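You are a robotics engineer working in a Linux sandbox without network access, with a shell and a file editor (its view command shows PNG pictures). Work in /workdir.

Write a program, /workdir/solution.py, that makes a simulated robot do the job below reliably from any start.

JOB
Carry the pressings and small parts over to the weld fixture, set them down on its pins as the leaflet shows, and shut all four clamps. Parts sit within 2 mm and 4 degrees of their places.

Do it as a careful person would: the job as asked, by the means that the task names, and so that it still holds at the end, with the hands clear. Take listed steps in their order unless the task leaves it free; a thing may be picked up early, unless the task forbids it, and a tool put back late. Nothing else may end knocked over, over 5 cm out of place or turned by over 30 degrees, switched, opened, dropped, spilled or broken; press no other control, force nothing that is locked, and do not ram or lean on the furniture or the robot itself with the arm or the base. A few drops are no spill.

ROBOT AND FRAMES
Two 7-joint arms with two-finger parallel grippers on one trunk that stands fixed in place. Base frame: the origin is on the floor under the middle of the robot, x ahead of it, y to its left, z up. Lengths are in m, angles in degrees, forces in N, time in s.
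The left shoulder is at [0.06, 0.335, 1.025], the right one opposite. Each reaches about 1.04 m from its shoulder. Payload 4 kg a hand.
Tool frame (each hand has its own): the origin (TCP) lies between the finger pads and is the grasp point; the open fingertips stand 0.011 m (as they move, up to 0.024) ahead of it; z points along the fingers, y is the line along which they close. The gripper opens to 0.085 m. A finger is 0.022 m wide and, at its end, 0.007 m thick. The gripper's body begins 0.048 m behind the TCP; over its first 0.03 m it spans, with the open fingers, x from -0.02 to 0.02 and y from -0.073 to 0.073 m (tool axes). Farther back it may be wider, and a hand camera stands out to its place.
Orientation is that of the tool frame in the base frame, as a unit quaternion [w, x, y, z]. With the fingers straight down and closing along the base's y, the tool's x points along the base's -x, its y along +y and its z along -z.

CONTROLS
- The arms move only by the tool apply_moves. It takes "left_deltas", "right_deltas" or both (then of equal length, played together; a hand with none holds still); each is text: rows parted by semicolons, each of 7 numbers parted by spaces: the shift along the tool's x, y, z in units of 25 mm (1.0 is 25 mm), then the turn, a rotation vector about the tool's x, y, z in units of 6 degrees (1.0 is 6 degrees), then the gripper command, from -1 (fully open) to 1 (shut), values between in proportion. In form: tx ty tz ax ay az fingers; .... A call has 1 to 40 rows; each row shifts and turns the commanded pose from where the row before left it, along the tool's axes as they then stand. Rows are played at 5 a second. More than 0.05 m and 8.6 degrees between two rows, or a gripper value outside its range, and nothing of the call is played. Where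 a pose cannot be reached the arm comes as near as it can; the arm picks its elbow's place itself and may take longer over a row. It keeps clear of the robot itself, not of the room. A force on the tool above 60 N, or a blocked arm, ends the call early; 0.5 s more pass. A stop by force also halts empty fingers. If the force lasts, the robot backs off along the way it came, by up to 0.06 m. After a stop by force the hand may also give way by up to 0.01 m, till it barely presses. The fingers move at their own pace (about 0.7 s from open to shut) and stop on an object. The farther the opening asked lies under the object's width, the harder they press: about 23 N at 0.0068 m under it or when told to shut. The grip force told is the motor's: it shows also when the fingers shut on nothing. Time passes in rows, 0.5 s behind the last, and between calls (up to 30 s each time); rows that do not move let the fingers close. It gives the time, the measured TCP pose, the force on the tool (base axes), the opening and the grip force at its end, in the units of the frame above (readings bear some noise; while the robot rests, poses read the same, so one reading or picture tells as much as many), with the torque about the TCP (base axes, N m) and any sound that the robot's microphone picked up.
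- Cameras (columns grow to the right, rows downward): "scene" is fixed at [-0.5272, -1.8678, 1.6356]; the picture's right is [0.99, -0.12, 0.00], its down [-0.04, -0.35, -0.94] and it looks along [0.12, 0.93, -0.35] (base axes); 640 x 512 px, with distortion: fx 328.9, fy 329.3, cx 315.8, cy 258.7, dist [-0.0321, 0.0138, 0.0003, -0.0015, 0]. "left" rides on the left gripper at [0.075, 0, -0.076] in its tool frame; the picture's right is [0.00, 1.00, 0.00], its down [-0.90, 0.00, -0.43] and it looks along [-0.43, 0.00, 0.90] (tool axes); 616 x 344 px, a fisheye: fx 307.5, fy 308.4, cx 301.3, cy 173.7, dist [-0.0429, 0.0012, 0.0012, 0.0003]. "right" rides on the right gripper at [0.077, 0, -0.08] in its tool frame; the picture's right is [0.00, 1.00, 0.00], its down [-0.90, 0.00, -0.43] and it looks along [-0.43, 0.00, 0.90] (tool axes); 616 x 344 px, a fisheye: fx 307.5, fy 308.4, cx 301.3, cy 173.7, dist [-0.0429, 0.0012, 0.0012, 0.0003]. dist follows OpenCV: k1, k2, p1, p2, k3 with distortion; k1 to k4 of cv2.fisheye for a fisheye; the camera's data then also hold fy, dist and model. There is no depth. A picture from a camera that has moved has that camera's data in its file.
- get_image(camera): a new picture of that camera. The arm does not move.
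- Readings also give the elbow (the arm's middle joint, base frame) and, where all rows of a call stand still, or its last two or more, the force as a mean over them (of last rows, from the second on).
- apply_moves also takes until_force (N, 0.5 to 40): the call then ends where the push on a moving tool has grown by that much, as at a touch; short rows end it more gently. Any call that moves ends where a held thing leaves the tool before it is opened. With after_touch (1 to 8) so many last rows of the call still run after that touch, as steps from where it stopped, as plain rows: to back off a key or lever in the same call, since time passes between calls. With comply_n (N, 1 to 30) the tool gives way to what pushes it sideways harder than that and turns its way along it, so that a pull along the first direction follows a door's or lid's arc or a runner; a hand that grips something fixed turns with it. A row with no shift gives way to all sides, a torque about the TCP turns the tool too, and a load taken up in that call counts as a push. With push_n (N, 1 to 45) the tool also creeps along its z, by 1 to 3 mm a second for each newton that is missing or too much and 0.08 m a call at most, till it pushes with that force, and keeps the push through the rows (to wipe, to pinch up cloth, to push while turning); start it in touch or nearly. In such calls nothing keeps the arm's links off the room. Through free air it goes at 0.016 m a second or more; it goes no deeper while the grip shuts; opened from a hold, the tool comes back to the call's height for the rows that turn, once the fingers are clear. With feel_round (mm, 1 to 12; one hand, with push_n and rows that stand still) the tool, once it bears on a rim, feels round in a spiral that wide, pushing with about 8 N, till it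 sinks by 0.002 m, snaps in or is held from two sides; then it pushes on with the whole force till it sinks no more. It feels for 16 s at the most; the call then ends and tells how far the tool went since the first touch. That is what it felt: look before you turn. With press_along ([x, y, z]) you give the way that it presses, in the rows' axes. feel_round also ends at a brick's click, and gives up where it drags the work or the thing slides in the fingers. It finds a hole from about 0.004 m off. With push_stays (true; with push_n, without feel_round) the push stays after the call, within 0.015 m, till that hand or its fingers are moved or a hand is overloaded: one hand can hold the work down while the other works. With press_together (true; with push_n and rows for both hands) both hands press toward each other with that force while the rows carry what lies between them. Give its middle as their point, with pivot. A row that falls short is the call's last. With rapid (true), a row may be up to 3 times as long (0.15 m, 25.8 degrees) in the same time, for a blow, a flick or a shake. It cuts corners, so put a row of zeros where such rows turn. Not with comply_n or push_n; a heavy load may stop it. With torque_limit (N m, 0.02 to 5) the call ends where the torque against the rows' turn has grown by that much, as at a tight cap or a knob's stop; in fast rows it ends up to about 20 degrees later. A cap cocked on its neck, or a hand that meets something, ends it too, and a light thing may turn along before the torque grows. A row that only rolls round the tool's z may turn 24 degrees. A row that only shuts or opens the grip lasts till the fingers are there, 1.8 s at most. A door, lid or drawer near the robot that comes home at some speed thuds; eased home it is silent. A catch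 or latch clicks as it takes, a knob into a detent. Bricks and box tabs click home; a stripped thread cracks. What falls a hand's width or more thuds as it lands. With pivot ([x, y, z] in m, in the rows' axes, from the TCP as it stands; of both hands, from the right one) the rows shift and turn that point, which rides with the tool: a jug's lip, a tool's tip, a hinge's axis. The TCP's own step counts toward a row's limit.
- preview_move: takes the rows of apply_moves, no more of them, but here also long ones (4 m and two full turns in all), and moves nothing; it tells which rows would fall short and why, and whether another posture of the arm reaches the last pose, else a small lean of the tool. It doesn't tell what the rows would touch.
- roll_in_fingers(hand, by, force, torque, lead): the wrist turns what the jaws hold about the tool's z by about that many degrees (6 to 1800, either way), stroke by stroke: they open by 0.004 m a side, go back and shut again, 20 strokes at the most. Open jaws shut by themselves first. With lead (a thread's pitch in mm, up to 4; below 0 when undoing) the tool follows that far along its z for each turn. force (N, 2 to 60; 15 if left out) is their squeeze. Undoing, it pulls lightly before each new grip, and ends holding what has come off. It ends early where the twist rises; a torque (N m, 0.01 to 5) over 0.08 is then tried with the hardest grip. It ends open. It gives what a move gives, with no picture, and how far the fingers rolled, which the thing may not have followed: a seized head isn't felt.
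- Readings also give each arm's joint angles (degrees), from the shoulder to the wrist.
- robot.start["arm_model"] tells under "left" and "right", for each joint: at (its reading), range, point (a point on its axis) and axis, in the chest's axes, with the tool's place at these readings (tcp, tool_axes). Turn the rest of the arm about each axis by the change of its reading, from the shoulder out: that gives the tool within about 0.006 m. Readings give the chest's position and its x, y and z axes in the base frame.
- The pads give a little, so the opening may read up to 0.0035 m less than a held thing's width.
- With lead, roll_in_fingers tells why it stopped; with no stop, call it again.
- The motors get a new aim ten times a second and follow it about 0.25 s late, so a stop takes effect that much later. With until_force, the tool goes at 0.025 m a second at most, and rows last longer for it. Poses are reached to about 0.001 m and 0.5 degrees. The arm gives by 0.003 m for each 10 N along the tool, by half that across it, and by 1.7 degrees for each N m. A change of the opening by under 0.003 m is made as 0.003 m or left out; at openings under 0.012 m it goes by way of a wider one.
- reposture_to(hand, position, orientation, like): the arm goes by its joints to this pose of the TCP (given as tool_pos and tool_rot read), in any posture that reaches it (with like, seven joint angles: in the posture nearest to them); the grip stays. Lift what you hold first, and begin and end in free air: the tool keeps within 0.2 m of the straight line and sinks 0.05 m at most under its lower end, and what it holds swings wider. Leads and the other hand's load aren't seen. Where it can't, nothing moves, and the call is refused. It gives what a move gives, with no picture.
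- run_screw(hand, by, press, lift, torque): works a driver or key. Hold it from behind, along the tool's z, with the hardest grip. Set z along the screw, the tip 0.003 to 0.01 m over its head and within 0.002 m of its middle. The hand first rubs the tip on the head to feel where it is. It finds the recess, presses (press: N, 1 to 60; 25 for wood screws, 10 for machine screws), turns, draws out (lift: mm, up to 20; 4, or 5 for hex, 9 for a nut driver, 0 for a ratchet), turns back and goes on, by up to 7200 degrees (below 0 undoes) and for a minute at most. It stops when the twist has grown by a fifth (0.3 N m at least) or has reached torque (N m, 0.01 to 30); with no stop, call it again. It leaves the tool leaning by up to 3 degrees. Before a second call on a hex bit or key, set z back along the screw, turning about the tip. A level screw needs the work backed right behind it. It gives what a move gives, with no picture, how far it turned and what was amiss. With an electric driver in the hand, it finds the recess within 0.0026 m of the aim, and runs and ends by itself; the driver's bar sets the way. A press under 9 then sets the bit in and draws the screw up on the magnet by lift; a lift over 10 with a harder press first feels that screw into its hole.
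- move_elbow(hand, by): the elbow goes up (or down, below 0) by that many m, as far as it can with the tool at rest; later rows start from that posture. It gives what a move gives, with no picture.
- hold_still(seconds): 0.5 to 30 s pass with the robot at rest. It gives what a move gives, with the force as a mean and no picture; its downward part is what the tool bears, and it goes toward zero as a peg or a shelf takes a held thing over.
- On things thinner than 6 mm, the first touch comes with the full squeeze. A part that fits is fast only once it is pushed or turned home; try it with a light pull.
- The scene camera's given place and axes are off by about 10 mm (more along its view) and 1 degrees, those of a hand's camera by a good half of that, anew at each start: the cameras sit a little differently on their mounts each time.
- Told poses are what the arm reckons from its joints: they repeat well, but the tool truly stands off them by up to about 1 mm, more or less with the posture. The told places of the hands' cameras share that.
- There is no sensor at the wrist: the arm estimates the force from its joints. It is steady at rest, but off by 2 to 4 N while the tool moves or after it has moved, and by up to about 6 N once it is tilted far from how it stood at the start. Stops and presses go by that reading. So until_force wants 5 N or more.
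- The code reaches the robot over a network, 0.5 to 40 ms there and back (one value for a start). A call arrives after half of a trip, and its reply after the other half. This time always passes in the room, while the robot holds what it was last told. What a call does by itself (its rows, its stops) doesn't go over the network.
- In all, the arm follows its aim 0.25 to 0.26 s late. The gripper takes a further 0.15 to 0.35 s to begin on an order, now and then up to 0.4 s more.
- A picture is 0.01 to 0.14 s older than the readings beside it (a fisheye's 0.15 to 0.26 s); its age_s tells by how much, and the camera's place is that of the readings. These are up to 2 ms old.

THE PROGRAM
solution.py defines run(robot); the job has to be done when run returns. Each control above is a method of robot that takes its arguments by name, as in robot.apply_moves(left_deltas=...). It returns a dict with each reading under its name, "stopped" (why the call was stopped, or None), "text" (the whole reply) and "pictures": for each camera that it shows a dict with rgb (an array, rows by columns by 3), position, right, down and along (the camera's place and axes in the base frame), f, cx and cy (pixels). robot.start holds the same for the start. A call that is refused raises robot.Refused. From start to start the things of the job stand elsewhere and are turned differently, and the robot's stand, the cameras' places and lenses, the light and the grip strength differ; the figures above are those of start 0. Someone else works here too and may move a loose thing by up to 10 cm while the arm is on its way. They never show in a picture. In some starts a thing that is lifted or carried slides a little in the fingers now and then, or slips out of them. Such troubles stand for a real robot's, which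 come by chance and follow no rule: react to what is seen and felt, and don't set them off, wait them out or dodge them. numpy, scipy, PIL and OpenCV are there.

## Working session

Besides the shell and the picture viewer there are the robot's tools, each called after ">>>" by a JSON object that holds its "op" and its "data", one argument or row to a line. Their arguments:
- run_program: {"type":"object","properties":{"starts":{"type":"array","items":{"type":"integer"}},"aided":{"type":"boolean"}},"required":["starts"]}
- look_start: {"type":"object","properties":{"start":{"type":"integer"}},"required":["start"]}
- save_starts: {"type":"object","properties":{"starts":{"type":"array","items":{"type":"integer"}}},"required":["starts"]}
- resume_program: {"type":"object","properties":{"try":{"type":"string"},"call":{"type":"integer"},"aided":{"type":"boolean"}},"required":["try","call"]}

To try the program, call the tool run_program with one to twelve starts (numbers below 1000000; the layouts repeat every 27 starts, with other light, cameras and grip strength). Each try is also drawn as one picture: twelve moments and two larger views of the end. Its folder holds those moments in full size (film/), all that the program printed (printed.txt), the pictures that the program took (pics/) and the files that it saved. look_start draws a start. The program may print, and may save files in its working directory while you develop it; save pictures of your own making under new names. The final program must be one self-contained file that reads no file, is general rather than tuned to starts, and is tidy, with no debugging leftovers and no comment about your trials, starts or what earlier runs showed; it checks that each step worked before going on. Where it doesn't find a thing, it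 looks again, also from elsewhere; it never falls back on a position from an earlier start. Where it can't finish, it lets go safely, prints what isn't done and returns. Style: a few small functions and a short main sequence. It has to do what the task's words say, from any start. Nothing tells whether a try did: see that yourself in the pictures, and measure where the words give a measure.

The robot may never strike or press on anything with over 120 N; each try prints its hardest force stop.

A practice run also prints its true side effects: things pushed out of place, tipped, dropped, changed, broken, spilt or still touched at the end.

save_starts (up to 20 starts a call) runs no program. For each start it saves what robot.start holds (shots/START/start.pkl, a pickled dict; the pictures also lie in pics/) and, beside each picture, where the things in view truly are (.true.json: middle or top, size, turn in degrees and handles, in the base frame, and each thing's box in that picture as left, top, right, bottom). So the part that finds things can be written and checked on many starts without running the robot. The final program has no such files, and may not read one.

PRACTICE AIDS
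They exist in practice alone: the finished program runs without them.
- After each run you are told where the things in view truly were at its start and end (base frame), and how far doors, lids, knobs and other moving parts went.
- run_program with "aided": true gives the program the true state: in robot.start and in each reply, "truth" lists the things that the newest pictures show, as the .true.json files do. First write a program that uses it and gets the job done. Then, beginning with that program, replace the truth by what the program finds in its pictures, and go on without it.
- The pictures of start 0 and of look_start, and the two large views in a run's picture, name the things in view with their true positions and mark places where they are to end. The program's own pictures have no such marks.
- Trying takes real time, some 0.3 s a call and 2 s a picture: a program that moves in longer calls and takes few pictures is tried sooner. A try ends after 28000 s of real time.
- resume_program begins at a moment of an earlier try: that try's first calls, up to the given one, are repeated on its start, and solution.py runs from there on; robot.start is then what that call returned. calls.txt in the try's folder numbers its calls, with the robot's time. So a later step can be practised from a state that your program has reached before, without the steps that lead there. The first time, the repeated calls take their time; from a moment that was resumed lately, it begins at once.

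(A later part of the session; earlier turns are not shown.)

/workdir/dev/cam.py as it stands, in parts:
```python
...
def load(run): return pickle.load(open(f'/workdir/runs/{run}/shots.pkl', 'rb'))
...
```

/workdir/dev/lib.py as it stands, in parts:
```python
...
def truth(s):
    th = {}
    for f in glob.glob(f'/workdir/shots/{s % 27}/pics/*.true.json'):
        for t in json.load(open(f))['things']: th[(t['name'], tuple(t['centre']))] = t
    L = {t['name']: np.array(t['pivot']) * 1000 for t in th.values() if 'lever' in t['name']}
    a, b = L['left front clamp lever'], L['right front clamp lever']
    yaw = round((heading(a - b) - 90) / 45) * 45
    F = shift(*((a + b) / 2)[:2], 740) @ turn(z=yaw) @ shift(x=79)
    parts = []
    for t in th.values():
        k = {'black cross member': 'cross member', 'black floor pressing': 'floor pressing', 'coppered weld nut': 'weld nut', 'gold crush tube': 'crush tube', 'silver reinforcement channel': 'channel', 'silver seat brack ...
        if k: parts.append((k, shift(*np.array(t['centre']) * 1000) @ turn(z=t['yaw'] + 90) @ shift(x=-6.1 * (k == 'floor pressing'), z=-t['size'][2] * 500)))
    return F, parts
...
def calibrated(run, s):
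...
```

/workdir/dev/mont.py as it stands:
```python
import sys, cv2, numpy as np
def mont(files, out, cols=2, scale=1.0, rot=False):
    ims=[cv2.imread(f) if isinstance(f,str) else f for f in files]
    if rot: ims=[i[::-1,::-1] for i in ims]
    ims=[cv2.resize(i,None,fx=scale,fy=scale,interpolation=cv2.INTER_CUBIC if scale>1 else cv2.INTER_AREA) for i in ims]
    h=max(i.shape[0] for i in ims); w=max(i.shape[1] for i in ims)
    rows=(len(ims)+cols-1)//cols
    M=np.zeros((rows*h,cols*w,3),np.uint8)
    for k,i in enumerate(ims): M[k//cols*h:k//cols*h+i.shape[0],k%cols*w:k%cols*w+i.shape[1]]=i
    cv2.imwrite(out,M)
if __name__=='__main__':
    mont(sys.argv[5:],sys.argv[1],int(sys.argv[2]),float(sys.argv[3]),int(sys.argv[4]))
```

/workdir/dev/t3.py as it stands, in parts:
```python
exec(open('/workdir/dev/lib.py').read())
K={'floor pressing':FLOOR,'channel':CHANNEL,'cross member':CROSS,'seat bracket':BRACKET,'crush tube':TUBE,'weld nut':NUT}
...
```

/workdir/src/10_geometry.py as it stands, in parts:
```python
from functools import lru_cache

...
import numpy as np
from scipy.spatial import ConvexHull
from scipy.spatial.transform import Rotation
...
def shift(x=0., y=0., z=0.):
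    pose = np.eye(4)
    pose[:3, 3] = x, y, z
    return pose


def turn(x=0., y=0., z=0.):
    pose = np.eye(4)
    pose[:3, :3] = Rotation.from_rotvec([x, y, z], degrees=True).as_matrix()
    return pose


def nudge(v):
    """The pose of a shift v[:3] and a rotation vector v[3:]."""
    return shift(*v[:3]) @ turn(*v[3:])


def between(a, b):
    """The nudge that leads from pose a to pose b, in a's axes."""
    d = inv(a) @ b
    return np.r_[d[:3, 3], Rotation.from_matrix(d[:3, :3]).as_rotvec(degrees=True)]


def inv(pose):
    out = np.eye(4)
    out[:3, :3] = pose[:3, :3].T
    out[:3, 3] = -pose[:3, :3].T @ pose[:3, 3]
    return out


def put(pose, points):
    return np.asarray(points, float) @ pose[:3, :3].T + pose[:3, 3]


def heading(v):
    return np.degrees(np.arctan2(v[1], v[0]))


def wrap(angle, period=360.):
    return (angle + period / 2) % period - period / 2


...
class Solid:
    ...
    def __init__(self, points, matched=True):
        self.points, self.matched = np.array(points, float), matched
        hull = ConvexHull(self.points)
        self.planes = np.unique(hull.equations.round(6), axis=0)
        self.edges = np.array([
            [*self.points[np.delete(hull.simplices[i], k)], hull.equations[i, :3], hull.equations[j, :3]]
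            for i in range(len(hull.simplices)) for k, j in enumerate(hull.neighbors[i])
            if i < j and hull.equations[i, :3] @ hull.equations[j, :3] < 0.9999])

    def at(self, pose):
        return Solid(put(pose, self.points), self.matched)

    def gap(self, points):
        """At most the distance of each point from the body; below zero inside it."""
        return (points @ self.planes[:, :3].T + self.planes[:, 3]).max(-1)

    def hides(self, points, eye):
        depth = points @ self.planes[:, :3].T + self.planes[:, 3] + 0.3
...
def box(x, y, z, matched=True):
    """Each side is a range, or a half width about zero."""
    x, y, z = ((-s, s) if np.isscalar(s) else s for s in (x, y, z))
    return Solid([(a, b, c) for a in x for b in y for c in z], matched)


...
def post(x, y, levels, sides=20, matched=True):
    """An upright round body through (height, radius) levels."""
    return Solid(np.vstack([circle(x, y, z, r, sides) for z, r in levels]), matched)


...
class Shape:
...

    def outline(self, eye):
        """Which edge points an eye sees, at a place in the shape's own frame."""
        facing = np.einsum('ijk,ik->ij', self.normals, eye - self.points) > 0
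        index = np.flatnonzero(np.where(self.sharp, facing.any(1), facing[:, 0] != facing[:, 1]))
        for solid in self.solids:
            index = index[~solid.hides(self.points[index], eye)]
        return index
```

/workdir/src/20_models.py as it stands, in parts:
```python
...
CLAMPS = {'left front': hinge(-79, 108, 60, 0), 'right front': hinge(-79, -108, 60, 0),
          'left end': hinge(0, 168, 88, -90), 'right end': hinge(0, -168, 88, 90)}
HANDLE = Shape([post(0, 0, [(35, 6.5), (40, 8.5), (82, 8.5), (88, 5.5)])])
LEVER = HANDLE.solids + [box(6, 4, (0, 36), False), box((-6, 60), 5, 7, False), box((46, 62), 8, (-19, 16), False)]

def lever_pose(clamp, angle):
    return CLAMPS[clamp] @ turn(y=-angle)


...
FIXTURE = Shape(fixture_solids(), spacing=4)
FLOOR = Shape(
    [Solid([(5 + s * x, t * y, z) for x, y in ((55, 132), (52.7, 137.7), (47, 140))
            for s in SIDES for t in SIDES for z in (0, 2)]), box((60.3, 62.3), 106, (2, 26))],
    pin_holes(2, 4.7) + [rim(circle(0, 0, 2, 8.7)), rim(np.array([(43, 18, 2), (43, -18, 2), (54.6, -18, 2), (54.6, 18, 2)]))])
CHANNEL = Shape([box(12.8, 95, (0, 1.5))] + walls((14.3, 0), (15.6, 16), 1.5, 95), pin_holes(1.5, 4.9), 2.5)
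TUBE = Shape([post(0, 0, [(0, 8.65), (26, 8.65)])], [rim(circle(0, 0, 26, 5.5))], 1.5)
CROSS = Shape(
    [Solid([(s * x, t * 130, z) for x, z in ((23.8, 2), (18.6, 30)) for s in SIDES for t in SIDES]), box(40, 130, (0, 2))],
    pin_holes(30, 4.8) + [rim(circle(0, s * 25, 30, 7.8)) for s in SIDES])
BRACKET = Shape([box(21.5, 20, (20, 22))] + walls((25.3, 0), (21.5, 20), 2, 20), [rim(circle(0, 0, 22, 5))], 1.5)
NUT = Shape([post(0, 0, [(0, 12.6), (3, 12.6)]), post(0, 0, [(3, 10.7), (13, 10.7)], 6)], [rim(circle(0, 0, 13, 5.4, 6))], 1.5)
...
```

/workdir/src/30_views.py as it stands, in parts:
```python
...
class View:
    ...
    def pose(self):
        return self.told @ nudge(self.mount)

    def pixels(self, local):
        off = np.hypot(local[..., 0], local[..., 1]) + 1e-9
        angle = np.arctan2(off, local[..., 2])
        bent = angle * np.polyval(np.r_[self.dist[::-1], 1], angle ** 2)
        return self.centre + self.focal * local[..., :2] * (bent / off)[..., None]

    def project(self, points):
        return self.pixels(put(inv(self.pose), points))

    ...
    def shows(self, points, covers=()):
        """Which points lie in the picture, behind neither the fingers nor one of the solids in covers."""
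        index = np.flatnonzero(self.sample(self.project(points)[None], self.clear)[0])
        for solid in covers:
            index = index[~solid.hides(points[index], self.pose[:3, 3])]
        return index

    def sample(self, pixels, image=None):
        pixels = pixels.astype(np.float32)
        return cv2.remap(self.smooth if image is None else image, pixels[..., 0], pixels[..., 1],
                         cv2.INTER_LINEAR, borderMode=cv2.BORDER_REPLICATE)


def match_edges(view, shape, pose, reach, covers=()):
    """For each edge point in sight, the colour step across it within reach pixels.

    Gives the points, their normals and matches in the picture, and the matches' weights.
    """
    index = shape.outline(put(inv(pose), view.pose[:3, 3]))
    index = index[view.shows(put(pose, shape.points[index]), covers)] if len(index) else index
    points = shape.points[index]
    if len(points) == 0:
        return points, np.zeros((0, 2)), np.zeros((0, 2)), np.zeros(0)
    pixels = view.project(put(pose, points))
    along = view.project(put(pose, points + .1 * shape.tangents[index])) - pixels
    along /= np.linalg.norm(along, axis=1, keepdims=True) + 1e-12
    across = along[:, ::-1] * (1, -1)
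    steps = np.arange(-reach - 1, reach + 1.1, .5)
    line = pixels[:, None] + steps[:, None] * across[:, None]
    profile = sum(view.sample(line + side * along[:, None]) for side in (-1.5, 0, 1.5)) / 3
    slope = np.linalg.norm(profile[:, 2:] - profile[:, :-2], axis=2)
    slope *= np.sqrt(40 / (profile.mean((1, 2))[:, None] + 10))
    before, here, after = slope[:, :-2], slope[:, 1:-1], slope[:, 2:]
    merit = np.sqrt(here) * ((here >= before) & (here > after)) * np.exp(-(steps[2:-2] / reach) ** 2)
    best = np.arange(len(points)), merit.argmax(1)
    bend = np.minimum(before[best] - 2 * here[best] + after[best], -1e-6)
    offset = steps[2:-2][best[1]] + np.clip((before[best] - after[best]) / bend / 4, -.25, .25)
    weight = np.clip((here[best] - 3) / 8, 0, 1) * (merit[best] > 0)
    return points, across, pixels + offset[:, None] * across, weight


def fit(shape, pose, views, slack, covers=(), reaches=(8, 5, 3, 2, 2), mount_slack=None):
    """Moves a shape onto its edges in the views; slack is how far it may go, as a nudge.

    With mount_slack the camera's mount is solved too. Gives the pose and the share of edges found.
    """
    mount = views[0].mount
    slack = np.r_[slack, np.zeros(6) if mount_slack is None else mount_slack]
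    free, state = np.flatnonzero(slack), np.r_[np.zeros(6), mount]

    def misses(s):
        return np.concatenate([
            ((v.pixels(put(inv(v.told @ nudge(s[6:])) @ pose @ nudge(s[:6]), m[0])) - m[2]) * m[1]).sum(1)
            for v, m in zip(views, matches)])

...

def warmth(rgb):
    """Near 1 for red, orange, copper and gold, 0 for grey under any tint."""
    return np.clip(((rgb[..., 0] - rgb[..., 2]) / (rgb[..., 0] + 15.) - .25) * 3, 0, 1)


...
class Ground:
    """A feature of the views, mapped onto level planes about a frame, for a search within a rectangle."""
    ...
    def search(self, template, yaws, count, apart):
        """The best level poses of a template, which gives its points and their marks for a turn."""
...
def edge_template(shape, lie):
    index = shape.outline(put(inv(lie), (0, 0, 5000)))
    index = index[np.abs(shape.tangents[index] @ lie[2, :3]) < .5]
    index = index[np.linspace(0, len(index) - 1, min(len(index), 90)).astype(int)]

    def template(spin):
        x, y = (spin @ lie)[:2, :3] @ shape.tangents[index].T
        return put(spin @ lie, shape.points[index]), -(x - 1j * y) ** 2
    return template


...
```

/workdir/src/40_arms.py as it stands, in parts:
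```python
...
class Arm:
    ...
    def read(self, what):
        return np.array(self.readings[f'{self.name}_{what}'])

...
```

View /tmp/m.png

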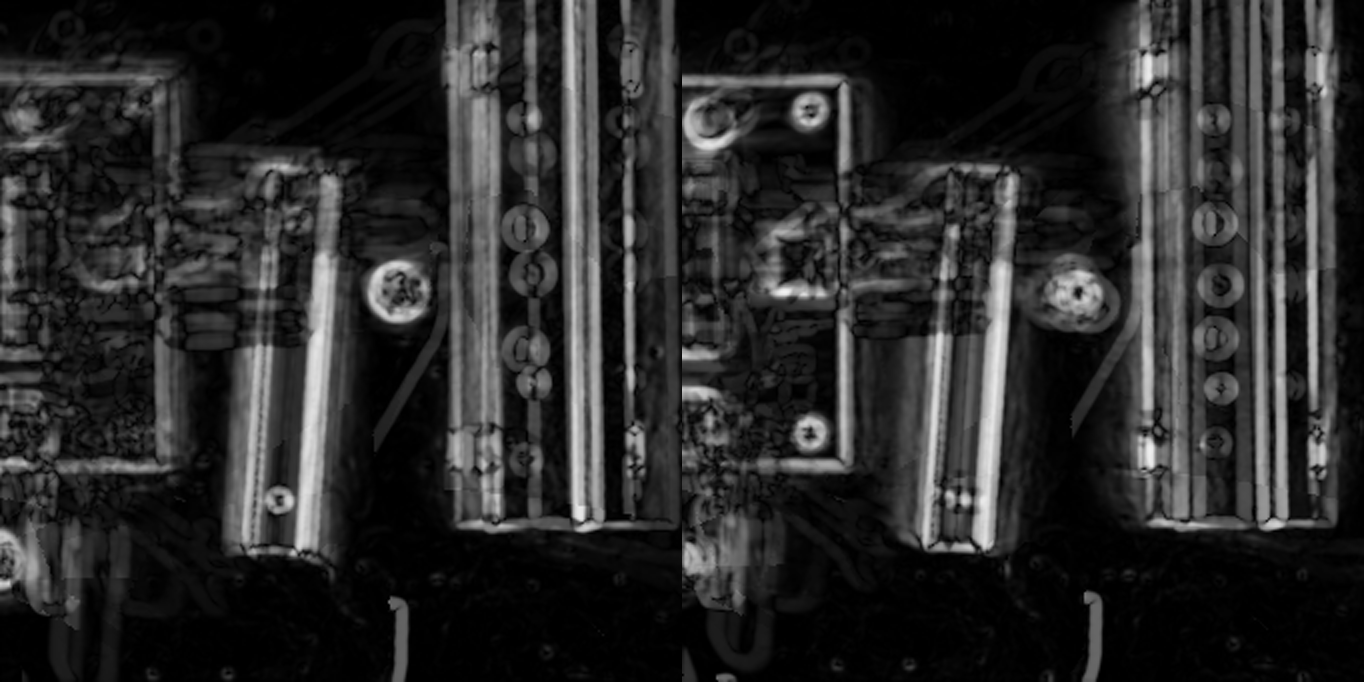

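```bash
cd /workdir && cat > dev/t4.py <<'EOF'
exec(open('/workdir/dev/lib.py').read())
for s in range(27):
    F,parts=truth(s); th={}
    for f in glob.glob(f'/workdir/shots/{s}/pics/*.true.json'):
        for t in json.load(open(f))['things']: th[t['name']]=t
    o=[(n,put(inv(F),np.array(t['centre'])*1000).round(),(np.array(t['size'])*1000).round(),round(wrap(t['yaw']-heading(F[:3,0])))) for n,t in th.items() if not any(w in n for w in ('lever','black','silver','gold','copper'))]
    print(s,F[:2,3].round(),o)
EOF
python3 dev/t4.py
```

```text
0 [715. -70.] []
1 [715.  30.] []
2 [715. -20.] []
3 [ 491. -519.] []
4 [715. -20.] []
5 [715. -20.] []
6 [715. -70.] []
7 [715. -70.] []
8 [715.  80.] []
9 [715. -20.] []
10 [715. -70.] []
11 [715. -20.] []
12 [715. -20.] []
13 [715. -20.] []
14 [715. -20.] []
15 [715. -20.] []
16 [ 527. -484.] []
17 [590. 420.] [('leaflet', array([305.,  20., 133.]), array([420., 193., 265.]), -92)]
18 [ 715. -120.] []
19 [715. -20.] []
20 [715. -20.] []
21 [715.  80.] []
22 [ 456. -555.] []
23 [ 715. -120.] []
24 [715. -70.] []
25 [715. -20.] []
26 [715.  80.] []
```

```bash
cd /workdir && python3 - <<'EOF'
s=open('src/30_views.py').read()
s=s.replace("put(inv(v.told @ nudge(s[6:])) @ pose","put(inv(v.told @ nudge(v.mount + s[6:] - mount)) @ pose")
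open('src/30_views.py','w').write(s)
EOF
cat >> dev/lib.py <<'EOF'
def ortho(V,F,half=(350,650),cell=1.,z=0,x0=50):
    g=np.stack(np.meshgrid(np.arange(half[0],-half[0],-cell)+x0,np.arange(half[1],-half[1],-cell),indexing='ij'),-1)
    P=put(F,np.dstack([g,np.full(g.shape[:2],z)])); best=np.zeros(g.shape[:2]); im=np.zeros(g.shape[:2]+(3,),np.uint8)
    for v in V:
        px=v.project(P); s=v.pose[:3,3]-P; w=(s[...,2]/(s**2).sum(2))*v.sample(px,v.clear); m=w>best; best[m]=w[m]; im[m]=v.sample(px,v.rgb)[m][:,::-1]
    for x in range(-300,401,100): cv2.putText(im,f'-{x}-',(int(half[1]/cell),int((half[0]+x0-x)/cell)+4),0,.4,(0,0,255))
    for y in range(-600,601,100): cv2.putText(im,f'|{y}',(int((half[1]-y)/cell),int((half[0]+x0-150)/cell)),0,.4,(255,0,0))
    return im
EOF
python3 -c "
exec(open('dev/lib.py').read())
mont([ortho(*calibrated(f'008_start{s}',s)[:2],cell=1.3) for s in (0,7,11)],'/tmp/m.png',1)
"
```

```text
(no output)
```

View /tmp/m.png

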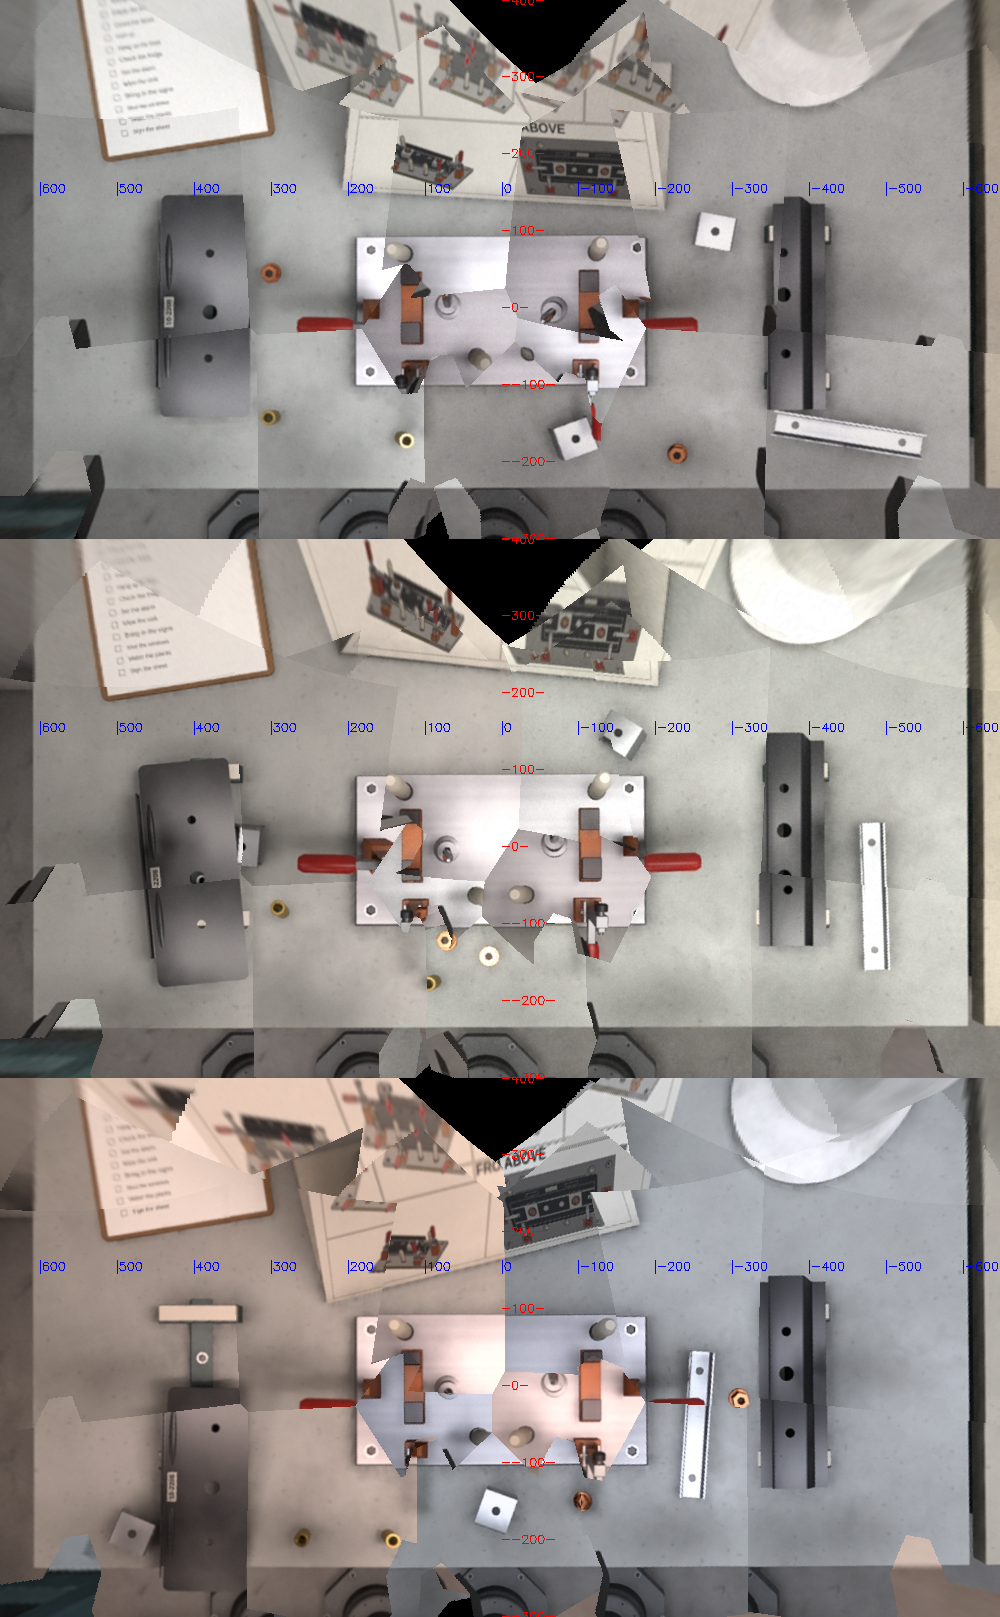

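```bash
cd /workdir && python3 - <<'EOF'
s=open('src/10_geometry.py').read()
s=s.replace("from functools import lru_cache","from collections import namedtuple\nfrom functools import cached_property, lru_cache")
s=s.replace("from scipy.spatial import ConvexHull","from scipy.spatial import ConvexHull, cKDTree")
s=s.replace('''    def gap(self, points):
        """At most the distance of each point from the body; below zero inside it."""
        return (points @ self.planes[:, :3].T + self.planes[:, 3]).max(-1)

''','''    def skin(self):
        """Points all over the surface, about 2 mm apart."""
        for corners in self.points[self.triangles]:
            a, b, c = corners[np.argsort(-np.linalg.norm(np.roll(corners, 1, 0) - np.roll(corners, 2, 0), axis=1))]
            u, v = np.meshgrid(*(np.linspace(0, 1, int(np.linalg.norm(d - a) / 2) + 2) for d in (b, c)))
            yield (a + u[..., None] * (b - a) + v[..., None] * (c - a))[u + v < 1.001]

''')
s=s.replace("        self.planes = np.unique(hull.equations.round(6), axis=0)","        self.triangles, self.planes = hull.simplices, np.unique(hull.equations.round(6), axis=0)")
s=s.replace('''    def outline(self, eye):''','''    @cached_property
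    def skin(self):
        return np.vstack([points for solid in self.solids for points in solid.skin()])

    def outline(self, eye):''')
open('src/10_geometry.py','w').write(s)

s=open('src/30_views.py').read()
s=s.replace('''    Gives the points, their normals and matches in the picture, and the matches' weights.''','''    Gives the points' indices, their normals and matches in the picture, and the matches' weights.''')
s=s.replace("        return points, np.zeros((0, 2))","        return index, np.zeros((0, 2))")
s=s.replace("    return points, across, pixels + offset","    return index, across, pixels + offset")
a=s.index('def fit('); b=s.index('def warmth')
s=s[:a]+'''def agreement(tangents, found):
    """The share of edge points found, for the direction of edges that fares worst."""
    weighted, total = (tangents.T * found) @ tangents, tangents.T @ tangents
    shares = np.linalg.eigvals(np.linalg.solve(total + 15 * np.eye(3), weighted + 15 * found.mean() * np.eye(3)))
    return float(shares.real.min())


def fit(shape, pose, views, slack, covers=(), reaches=(6, 4, 3, 2, 2), about=None, mount_slack=(0,) * 6):
    """Moves a shape onto its edges in the views. slack is how far it may go, as a nudge of the frame about.

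    With mount_slack the camera's mount is solved too. Gives the pose and its agreement, nan if it is out of sight.
    """
    mount, about = views[0].mount, pose if about is None else about
    slack, rest = np.r_[slack, mount_slack], inv(about) @ pose
    free, state = np.flatnonzero(slack), np.r_[np.zeros(6), mount]

    def misses(s):
        seen = [put(inv(v.told @ nudge(v.mount + s[6:] - mount)) @ about @ nudge(s[:6]) @ rest, shape.points[m[0]])
                for v, m in zip(views, matches)]
        return np.concatenate([((v.pixels(p) - m[2]) * m[1]).sum(1) for v, p, m in zip(views, seen, matches)])

    for reach in reaches:
        matches = [match_edges(v, shape, about @ nudge(state[:6]) @ rest, reach, covers) for v in views]
        index, strength = (np.concatenate([m[k] for m in matches]) for k in (0, 3))
        if len(index) < 20:
            return pose, np.nan
        miss = misses(state)
        slopes = np.array([misses(state + .01 * np.eye(12)[k]) - miss for k in free]).T / .01
        step = np.zeros(len(free))
        for _ in range(6):
            weight = strength / (1 + ((miss + slopes @ step) / (.25 * reach)) ** 2)
            normal = slopes.T @ (slopes * weight[:, None]) + np.diag(slack[free] ** -2.)
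            step = -np.linalg.solve(normal, slopes.T @ (weight * miss) + state[free] / slack[free] ** 2)
        state[free] += step
        mount[:] = state[6:]
    return about @ nudge(state[:6]) @ rest, agreement(shape.tangents[index], strength * (np.abs(misses(state)) < 1.))


'''+s[b:]
s=s.replace('''    index = index[np.linspace(0, len(index) - 1, min(len(index), 90)).astype(int)]
''','''    flat = shape.tangents[index] @ lie[:2, :3].T
    rarity = np.cumsum((flat @ np.linalg.inv(flat.T @ flat) * flat).sum(1) ** .7)
    index = index[np.searchsorted(rarity, np.linspace(0, rarity[-1], 90))]
''')
open('src/30_views.py','w').write(s)

s=open('src/20_models.py').read()
a=s.index('RACKS = ')
s=s[:a]+'''RACKS = Shape([part for y, half in ((390, 54), (-385, 45)) for part in (
    box(110, (y - 15, y + 15), (0, 7)), box((85, 105), (y - half, y + half), (0, 24)), box((-105, -85), (y - half, y + half), (0, 24)))])
'''
s=s.replace("HANDLE = Shape([post(0, 0, [(35, 6.5), (40, 8.5), (82, 8.5), (88, 5.5)])])\nLEVER = HANDLE.solids + [box(6, 4, (0, 36), False), box((-6, 60), 5, 7, False), box((46, 62), 8, (-19, 16), False)]",
"LEVER = Shape([post(0, 0, [(35, 6.5), (40, 8.5), (82, 8.5), (88, 5.5)]), box(6, 4, (0, 36), False),\n               box((-6, 60), 5, 7, False), box((46, 62), 8, (-19, 16), False)], spacing=2)")
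open('src/20_models.py','w').write(s)
EOF
cat > dev/t2.py <<'EOF'
exec(open('/workdir/dev/lib.py').read())
K={'floor pressing':(FLOOR,360,3,[shift(z=24),shift(z=14)@turn(x=10),shift(z=14)@turn(x=-10)]),'channel':(CHANNEL,180,3,[shift()]),'cross member':(CROSS,180,3,[shift(z=24)]),'seat bracket':(BRACKET,180,10,[shift()]),'crush tube':(TUBE,1,10,[shift()]),'weld nut':(NUT,60,15,[shift()])}
def colour(shape,pose,v,covers):
    P=shape.skin[::max(1,len(shape.skin)//300)]; P=P[P[:,2]>.4*P[:,2].max()]
    P=put(pose,P); P=P[v.shows(P,covers)]
    if not len(P): return
    c=v.sample(v.project(P)[None])[0]; m=np.median(c,0)
    return m.round(), warmth(c).mean().round(2), ((c[:,1]-c[:,2]).sum()/(c[:,0]-c[:,2]).sum()).round(2)
for s in (0,7,11):
    V,F,parts=calibrated(f'008_start{s}',s)
    covers=[x.at(F@lever_pose(c,95)) for c in CLAMPS for x in LEVER.solids]+[FIXTURE.solids[0].at(F)]
    G=Ground(V,edge_directions,F@shift(-30),(200,560),2,170)
    for k,(shape,per,step,lies) in K.items():
      for lie in lies:
        t=time.time()
        found=G.search(edge_template(shape,lie),np.arange(0,per,step),4 if per!=360 else 2,20)
        print(s,k,round(time.time()-t,1))
        for p,sc in zip(found,G.last):
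            p=p@lie
            W=sorted([v for v in V if len(v.shows(put(p,[(0,0,10)]),covers))],key=lambda v:np.linalg.norm(v.pose[:3,3]-p[:3,3]))
            W=[v for v in W if v.mount is W[0].mount][:3]
            T,q=fit(shape,p,W,[5,5,0,0,0,5] if lie[2,3]==0 else [5,5,8,5,5,5],covers) if W else (p,0)
            e=min((between(P,T) for kk,P in parts if kk==k),key=lambda e:np.linalg.norm(e[:2])); e[5]=wrap(e[5],per)
            print('    %.2f q %.2f n %d'%(sc,q,len(W)),(inv(F)@T)[:3,3].round(),colour(shape,T,W[0],covers) if W else '','TRUE' if np.linalg.norm(e[:2])<8 else '', e if np.linalg.norm(e[:2])<8 else '')
EOF
python3 dev/t2.py
```

```text
0 floor pressing 5.3
    0.73 q 0.46 n 3 [ -0. 383.  24.] (array([62., 63., 63.], dtype=float32), np.float32(0.0), np.float32(0.98)) TRUE [-1.59  1.98  0.03  0.35 -0.79 -0.03]
    0.39 q 0.14 n 3 [ 57. 382.  25.] (array([77., 76., 78.], dtype=float32), np.float32(0.0), np.float32(0.46))  
0 floor pressing 14.1
    0.45 q 0.53 n 3 [ -0. 382.  23.] (array([61., 62., 62.], dtype=float32), np.float32(0.0), np.float32(1.07)) TRUE [-1.98  1.84 -1.15  1.17 -0.62 -0.41]
    0.39 q 0.11 n 3 [-114. -472.   16.] (array([88., 88., 90.], dtype=float32), np.float32(0.0), np.float32(5.01))  
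0 floor pressing 3.4
    0.53 q 0.36 n 3 [ -2. 383.  17.] (array([62., 63., 63.], dtype=float32), np.float32(0.0), np.float32(0.94)) TRUE [-1.73  3.69 -6.86 -6.43 -0.86 -0.47]
    0.40 q 0.25 n 3 [ -91. -483.   13.] (array([174., 171., 171.], dtype=float32), np.float32(0.0), np.float32(-0.2))  
0 channel 0.9
    0.73 q 0.56 n 2 [-161. -454.    0.] (array([118., 116., 116.], dtype=float32), np.float32(0.0), np.float32(-2.26)) TRUE [0.56 2.28 0.   0.   0.   1.  ]
    0.53 q 0.22 n 2 [-158. -433.    0.] (array([115., 114., 114.], dtype=float32), np.float32(0.0), np.float32(-1.78))  
    0.51 q 0.25 n 2 [-164. -474.    0.] (array([123., 120., 120.], dtype=float32), np.float32(0.0), np.float32(-1.08))  
    0.44 q 0.08 n 2 [-154. -404.    0.] (array([117., 114., 115.], dtype=float32), np.float32(0.0), np.float32(-0.85))  
0 cross member 0.9
    0.65 q 0.63 n 3 [  -2. -386.   23.] (array([57., 56., 58.], dtype=float32), np.float32(0.0), np.float32(23.24)) TRUE [-1.17  3.08 -0.57  0.47 -0.38  0.18]
    0.39 q 0.13 n 3 [ -29. -386.   24.] (array([57., 56., 58.], dtype=float32), np.float32(0.0), np.float32(4.87))  
    0.35 q 0.11 n 3 [  48. -386.   25.] (array([58., 57., 59.], dtype=float32), np.float32(0.0), np.float32(-0.96))  
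    0.31 q 0.19 n 3 [ -51. -386.   24.] (array([60., 58., 61.], dtype=float32), np.float32(0.0), np.float32(-5.64))  
0 seat bracket 0.3
    0.57 q 0.37 n 3 [  97. -277.    0.] (array([196., 192., 194.], dtype=float32), np.float32(0.0), np.float32(-0.58)) TRUE [-2.13  0.98  0.    0.    0.    0.23]
    0.54 q 0.56 n 2 [-167.  -93.    0.] (array([185., 182., 182.], dtype=float32), np.float32(0.0), np.float32(-1.75)) TRUE [ 2.96 -1.39  0.   -0.   -0.    0.05]
    0.33 q 0.06 n 2 [-203. -489.    0.] (array([146., 142., 140.], dtype=float32), np.float32(0.0), np.float32(0.28))  
    0.31 q 0.23 n 3 [-112. -388.    0.] (array([109., 106., 108.], dtype=float32), np.float32(0.0), np.float32(-2.24))  
0 crush tube 0.0
    0.71 q 0.92 n 2 [-141.  294.    0.] (array([134., 118.,  81.], dtype=float32), np.float32(0.3), np.float32(0.68)) TRUE [-1.31 -1.36  0.    0.    0.   -0.44]
    0.66 q 0.02 n 3 [ 69. 383.   0.] (array([120., 119., 122.], dtype=float32), np.float32(0.0), np.float32(1.36))  
    0.59 q 0.02 n 3 [-70. 384.   0.] (array([103., 103., 105.], dtype=float32), np.float32(0.0), np.float32(1.47))  
    0.59 q 0.11 n 3 [  95. -279.    0.] (array([244., 239., 238.], dtype=float32), np.float32(0.0), np.float32(0.02))  
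0 weld nut 0.1
    0.65 q 0.83 n 1 [-189. -230.    0.] (array([137.,  86.,  58.], dtype=float32), np.float32(0.74), np.float32(0.33)) TRUE [ 2.05  1.96 -0.5   0.    0.   -1.88]
    0.62 q 0.47 n 3 [ 46. 298.   0.] (array([135.,  90.,  64.], dtype=float32), np.float32(0.71), np.float32(0.33)) TRUE [-1.98  1.23 -0.5   0.    0.    0.62]
    0.38 q 0.00 n 0 [-62. -36.   0.]   
    0.37 q 0.34 n 2 [-140.  294.    0.] (array([124., 111.,  85.], dtype=float32), np.float32(0.25), np.float32(0.68))  
7 floor pressing 5.3
    0.76 q 0.70 n 3 [-34. 398.  24.] (array([43., 41., 40.], dtype=float32), np.float32(0.0), np.float32(0.19)) TRUE [-1.03  2.19 -0.43  0.24 -0.68  0.39]
    0.46 q 0.19 n 2 [ -82. -531.   31.] (array([69., 66., 56.], dtype=float32), np.float32(0.0), np.float32(0.7))  
7 floor pressing 14.6
    0.54 q 0.41 n 3 [-34. 399.  19.] (array([42., 40., 40.], dtype=float32), np.float32(0.0), np.float32(0.18)) TRUE [-0.97  2.19 -4.93  4.08  0.58  0.59]
    0.47 q 0.24 n 2 [ -83. -557.   11.] (array([153., 156., 154.], dtype=float32), np.float32(0.0), np.float32(2.45))  
7 floor pressing 3.4
    0.55 q 0.19 n 3 [-38. 398.  15.] (array([40., 38., 37.], dtype=float32), np.float32(0.0), np.float32(0.05)) TRUE [-0.66  6.13 -8.72 -5.33  0.2  -0.12]
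    0.46 q 0.25 n 2 [ -93. -546.    2.] (array([65., 62., 53.], dtype=float32), np.float32(0.0), np.float32(0.73))  
7 channel 0.8
    0.65 q 0.67 n 3 [ -64. -484.    0.] (array([179., 179., 176.], dtype=float32), np.float32(0.0), np.float32(1.84)) TRUE [-1.84 -1.7   0.   -0.   -0.    0.82]
    0.48 q 0.26 n 3 [ -85. -484.    0.] (array([177., 178., 176.], dtype=float32), np.float32(0.0), np.float32(1.76))  
    0.47 q 0.25 n 3 [ -43. -483.    0.] (array([155., 156., 156.], dtype=float32), np.float32(0.0), np.float32(1.7))  
    0.40 q 0.10 n 3 [-107. -485.    0.] (array([187., 188., 182.], dtype=float32), np.float32(0.0), np.float32(1.46))  
7 cross member 0.9
    0.67 q 0.79 n 3 [   1. -384.   25.] (array([73., 75., 74.], dtype=float32), np.float32(0.0), np.float32(0.79)) TRUE [ 0.09  1.88  1.2   0.04  0.72 -0.03]
    0.39 q 0.16 n 3 [  51. -384.   25.] (array([75., 75., 75.], dtype=float32), np.float32(0.0), np.float32(0.99))  
    0.39 q 0.22 n 3 [ -49. -384.   25.] (array([71., 71., 72.], dtype=float32), np.float32(0.0), np.float32(1.13))  
    0.37 q 0.12 n 3 [ -14. -384.   25.] (array([71., 72., 71.], dtype=float32), np.float32(0.0), np.float32(0.54))  
7 seat bracket 0.3
    0.58 q 0.41 n 3 [  3. 328.   0.] (array([131., 127., 126.], dtype=float32), np.float32(0.0), np.float32(0.25)) TRUE [-2.2  -1.11  0.    0.    0.    0.24]
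    0.55 q 0.59 n 3 [ 142. -159.    0.] (array([170., 172., 167.], dtype=float32), np.float32(0.0), np.float32(1.47)) TRUE [-1.49  1.5   0.    0.    0.   -0.29]
    0.29 q 0.32 n 3 [-109. -386.    0.] (array([138., 137., 136.], dtype=float32), np.float32(0.0), np.float32(0.79))  
    0.27 q 0.08 n 3 [-34. 432.   0.] (array([81., 77., 76.], dtype=float32), np.float32(0.0), np.float32(0.33))  
7 crush tube 0.0
    0.75 q 0.92 n 3 [-84. 283.   0.] (array([147., 126.,  82.], dtype=float32), np.float32(0.44), np.float32(0.63)) TRUE [ 1.93 -0.56  0.    0.    0.   -0.13]
    0.73 q 0.89 n 2 [-175.   87.    0.] (array([185., 166., 123.], dtype=float32), np.float32(0.31), np.float32(0.68)) TRUE [ 0.84 -2.34  0.    0.    0.   -0.36]
    0.72 q 0.02 n 3 [ 35. 405.   0.] (array([114., 109., 107.], dtype=float32), np.float32(0.0), np.float32(0.2))  
    0.67 q 0.03 n 3 [ 140. -159.    0.] (array([197., 198., 195.], dtype=float32), np.float32(0.0), np.float32(1.72))  
7 weld nut 0.1
    0.67 q 0.56 n 3 [-142.   16.    0.] (array([136.,  84.,  55.], dtype=float32), np.float32(0.78), np.float32(0.33)) TRUE [ 0.04 -1.14 -0.5   0.    0.   -2.44]
    0.56 q 0.55 n 3 [-122.   69.    0.] (array([239., 194., 149.], dtype=float32), np.float32(0.36), np.float32(0.55)) TRUE [-1.02 -2.66 -0.5   0.    0.   -3.18]
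    0.40 q 0.00 n 0 [-62. -36.   0.]   
    0.37 q 0.00 n 0 [-62.  36.   0.]   
11 floor pressing 5.6
    0.39 q 0.15 n 2 [ -81. -531.   30.] (array([50., 49., 46.], dtype=float32), np.float32(0.0), np.float32(0.69))  
    0.36 q 0.14 n 3 [   8. -349.   23.] (array([32., 33., 36.], dtype=float32), np.float32(0.0), np.float32(0.79))  
11 floor pressing 15.4
    0.42 q 0.20 n 2 [-130.  386.   19.] (array([172., 155., 145.], dtype=float32), np.float32(0.0), np.float32(0.34)) TRUE [   7.66   -0.55   -0.18    9.34  -16.39 -178.71]
    0.36 q 0.28 n 3 [-117.  378.   15.] (array([72., 63., 60.], dtype=float32), np.float32(0.0), np.float32(0.25))  
11 floor pressing 3.3
    0.55 q 0.58 n 2 [-131.  379.   19.] (array([71., 62., 60.], dtype=float32), np.float32(0.0), np.float32(0.25)) TRUE [  0.27  -0.13   0.26 -10.39  -0.3   -0.16]
    0.36 q 0.13 n 2 [ -76. -540.   21.] (array([52., 51., 48.], dtype=float32), np.float32(0.0), np.float32(0.67))  
11 channel 0.8
    0.57 q 0.77 n 3 [ -50. -252.    0.] (array([124., 127., 137.], dtype=float32), np.float32(0.0), np.float32(0.73)) TRUE [ 0.38  3.16  0.    0.    0.   -0.11]
    0.46 q 0.23 n 3 [ -70. -251.    0.] (array([133., 136., 144.], dtype=float32), np.float32(0.0), np.float32(0.77))  
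    0.41 q 0.09 n 3 [ -91. -250.    0.] (array([143., 146., 153.], dtype=float32), np.float32(0.0), np.float32(0.72))  
    0.37 q 0.19 n 3 [ -37. -411.    0.] (array([109., 111., 117.], dtype=float32), np.float32(0.0), np.float32(0.74))  
11 cross member 0.8
    0.68 q 0.85 n 3 [  -0. -385.   24.] (array([59., 61., 66.], dtype=float32), np.float32(0.0), np.float32(0.78)) TRUE [0.54 3.24 0.48 0.29 0.44 0.2 ]
    0.41 q 0.13 n 3 [  50. -385.   26.] (array([60., 62., 67.], dtype=float32), np.float32(0.0), np.float32(0.74))  
    0.40 q 0.23 n 3 [ -50. -386.   25.] (array([52., 54., 60.], dtype=float32), np.float32(0.0), np.float32(0.72))  
    0.38 q 0.12 n 3 [ -15. -385.   25.] (array([58., 60., 64.], dtype=float32), np.float32(0.0), np.float32(0.78))  
11 seat bracket 0.3
    0.62 q 0.61 n 3 [-160.    6.    0.] (array([167., 173., 184.], dtype=float32), np.float32(0.0), np.float32(0.69)) TRUE [-1.95 -2.33  0.    0.    0.   -0.19]
    0.58 q 0.38 n 1 [-187.  475.    0.] (array([122., 111., 106.], dtype=float32), np.float32(0.0), np.float32(0.24)) TRUE [-0.58  1.6   0.    0.    0.    0.08]
    0.31 q 0.20 n 3 [-111. -388.    0.] (array([116., 118., 127.], dtype=float32), np.float32(0.0), np.float32(0.81))  
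    0.27 q 0.10 n 2 [-128.  412.    0.] (array([80., 70., 67.], dtype=float32), np.float32(0.0), np.float32(0.27))  
11 crush tube 0.0
    0.73 q 0.86 n 1 [-195.  147.    0.] (array([189., 153.,  97.], dtype=float32), np.float32(0.59), np.float32(0.6)) TRUE [-0.76  2.27  0.    0.    0.   -0.4 ]
    0.66 q 0.06 n 1 [-186.  475.    0.] (array([120., 108., 105.], dtype=float32), np.float32(0.0), np.float32(0.2))  
    0.63 q 0.76 n 1 [-193.  255.    0.] (array([91., 72., 48.], dtype=float32), np.float32(0.49), np.float32(0.53)) TRUE [ 0.77 -1.34  0.    0.    0.   -0.23]
    0.57 q 0.17 n 3 [-159.   10.    0.] (array([228., 233., 247.], dtype=float32), np.float32(0.0), np.float32(0.73))  
11 weld nut 0.1
    0.60 q 0.53 n 3 [ -16. -308.    0.] (array([199., 161., 133.], dtype=float32), np.float32(0.42), np.float32(0.41)) TRUE [-2.71 -2.11 -0.5   0.    0.   -3.01]
    0.47 q 0.30 n 1 [-196.  257.    0.] (array([94., 74., 53.], dtype=float32), np.float32(0.38), np.float32(0.52))  
    0.44 q 0.80 n 3 [-149. -107.    0.] (array([125.,  56.,  39.], dtype=float32), np.float32(0.83), np.float32(0.24)) TRUE [ 3.14 -0.21 -0.5   0.    0.   -3.19]
    0.43 q 0.15 n 3 [ 41. 392.   0.] (array([112., 109., 104.], dtype=float32), np.float32(0.0), np.float32(0.39))  
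```

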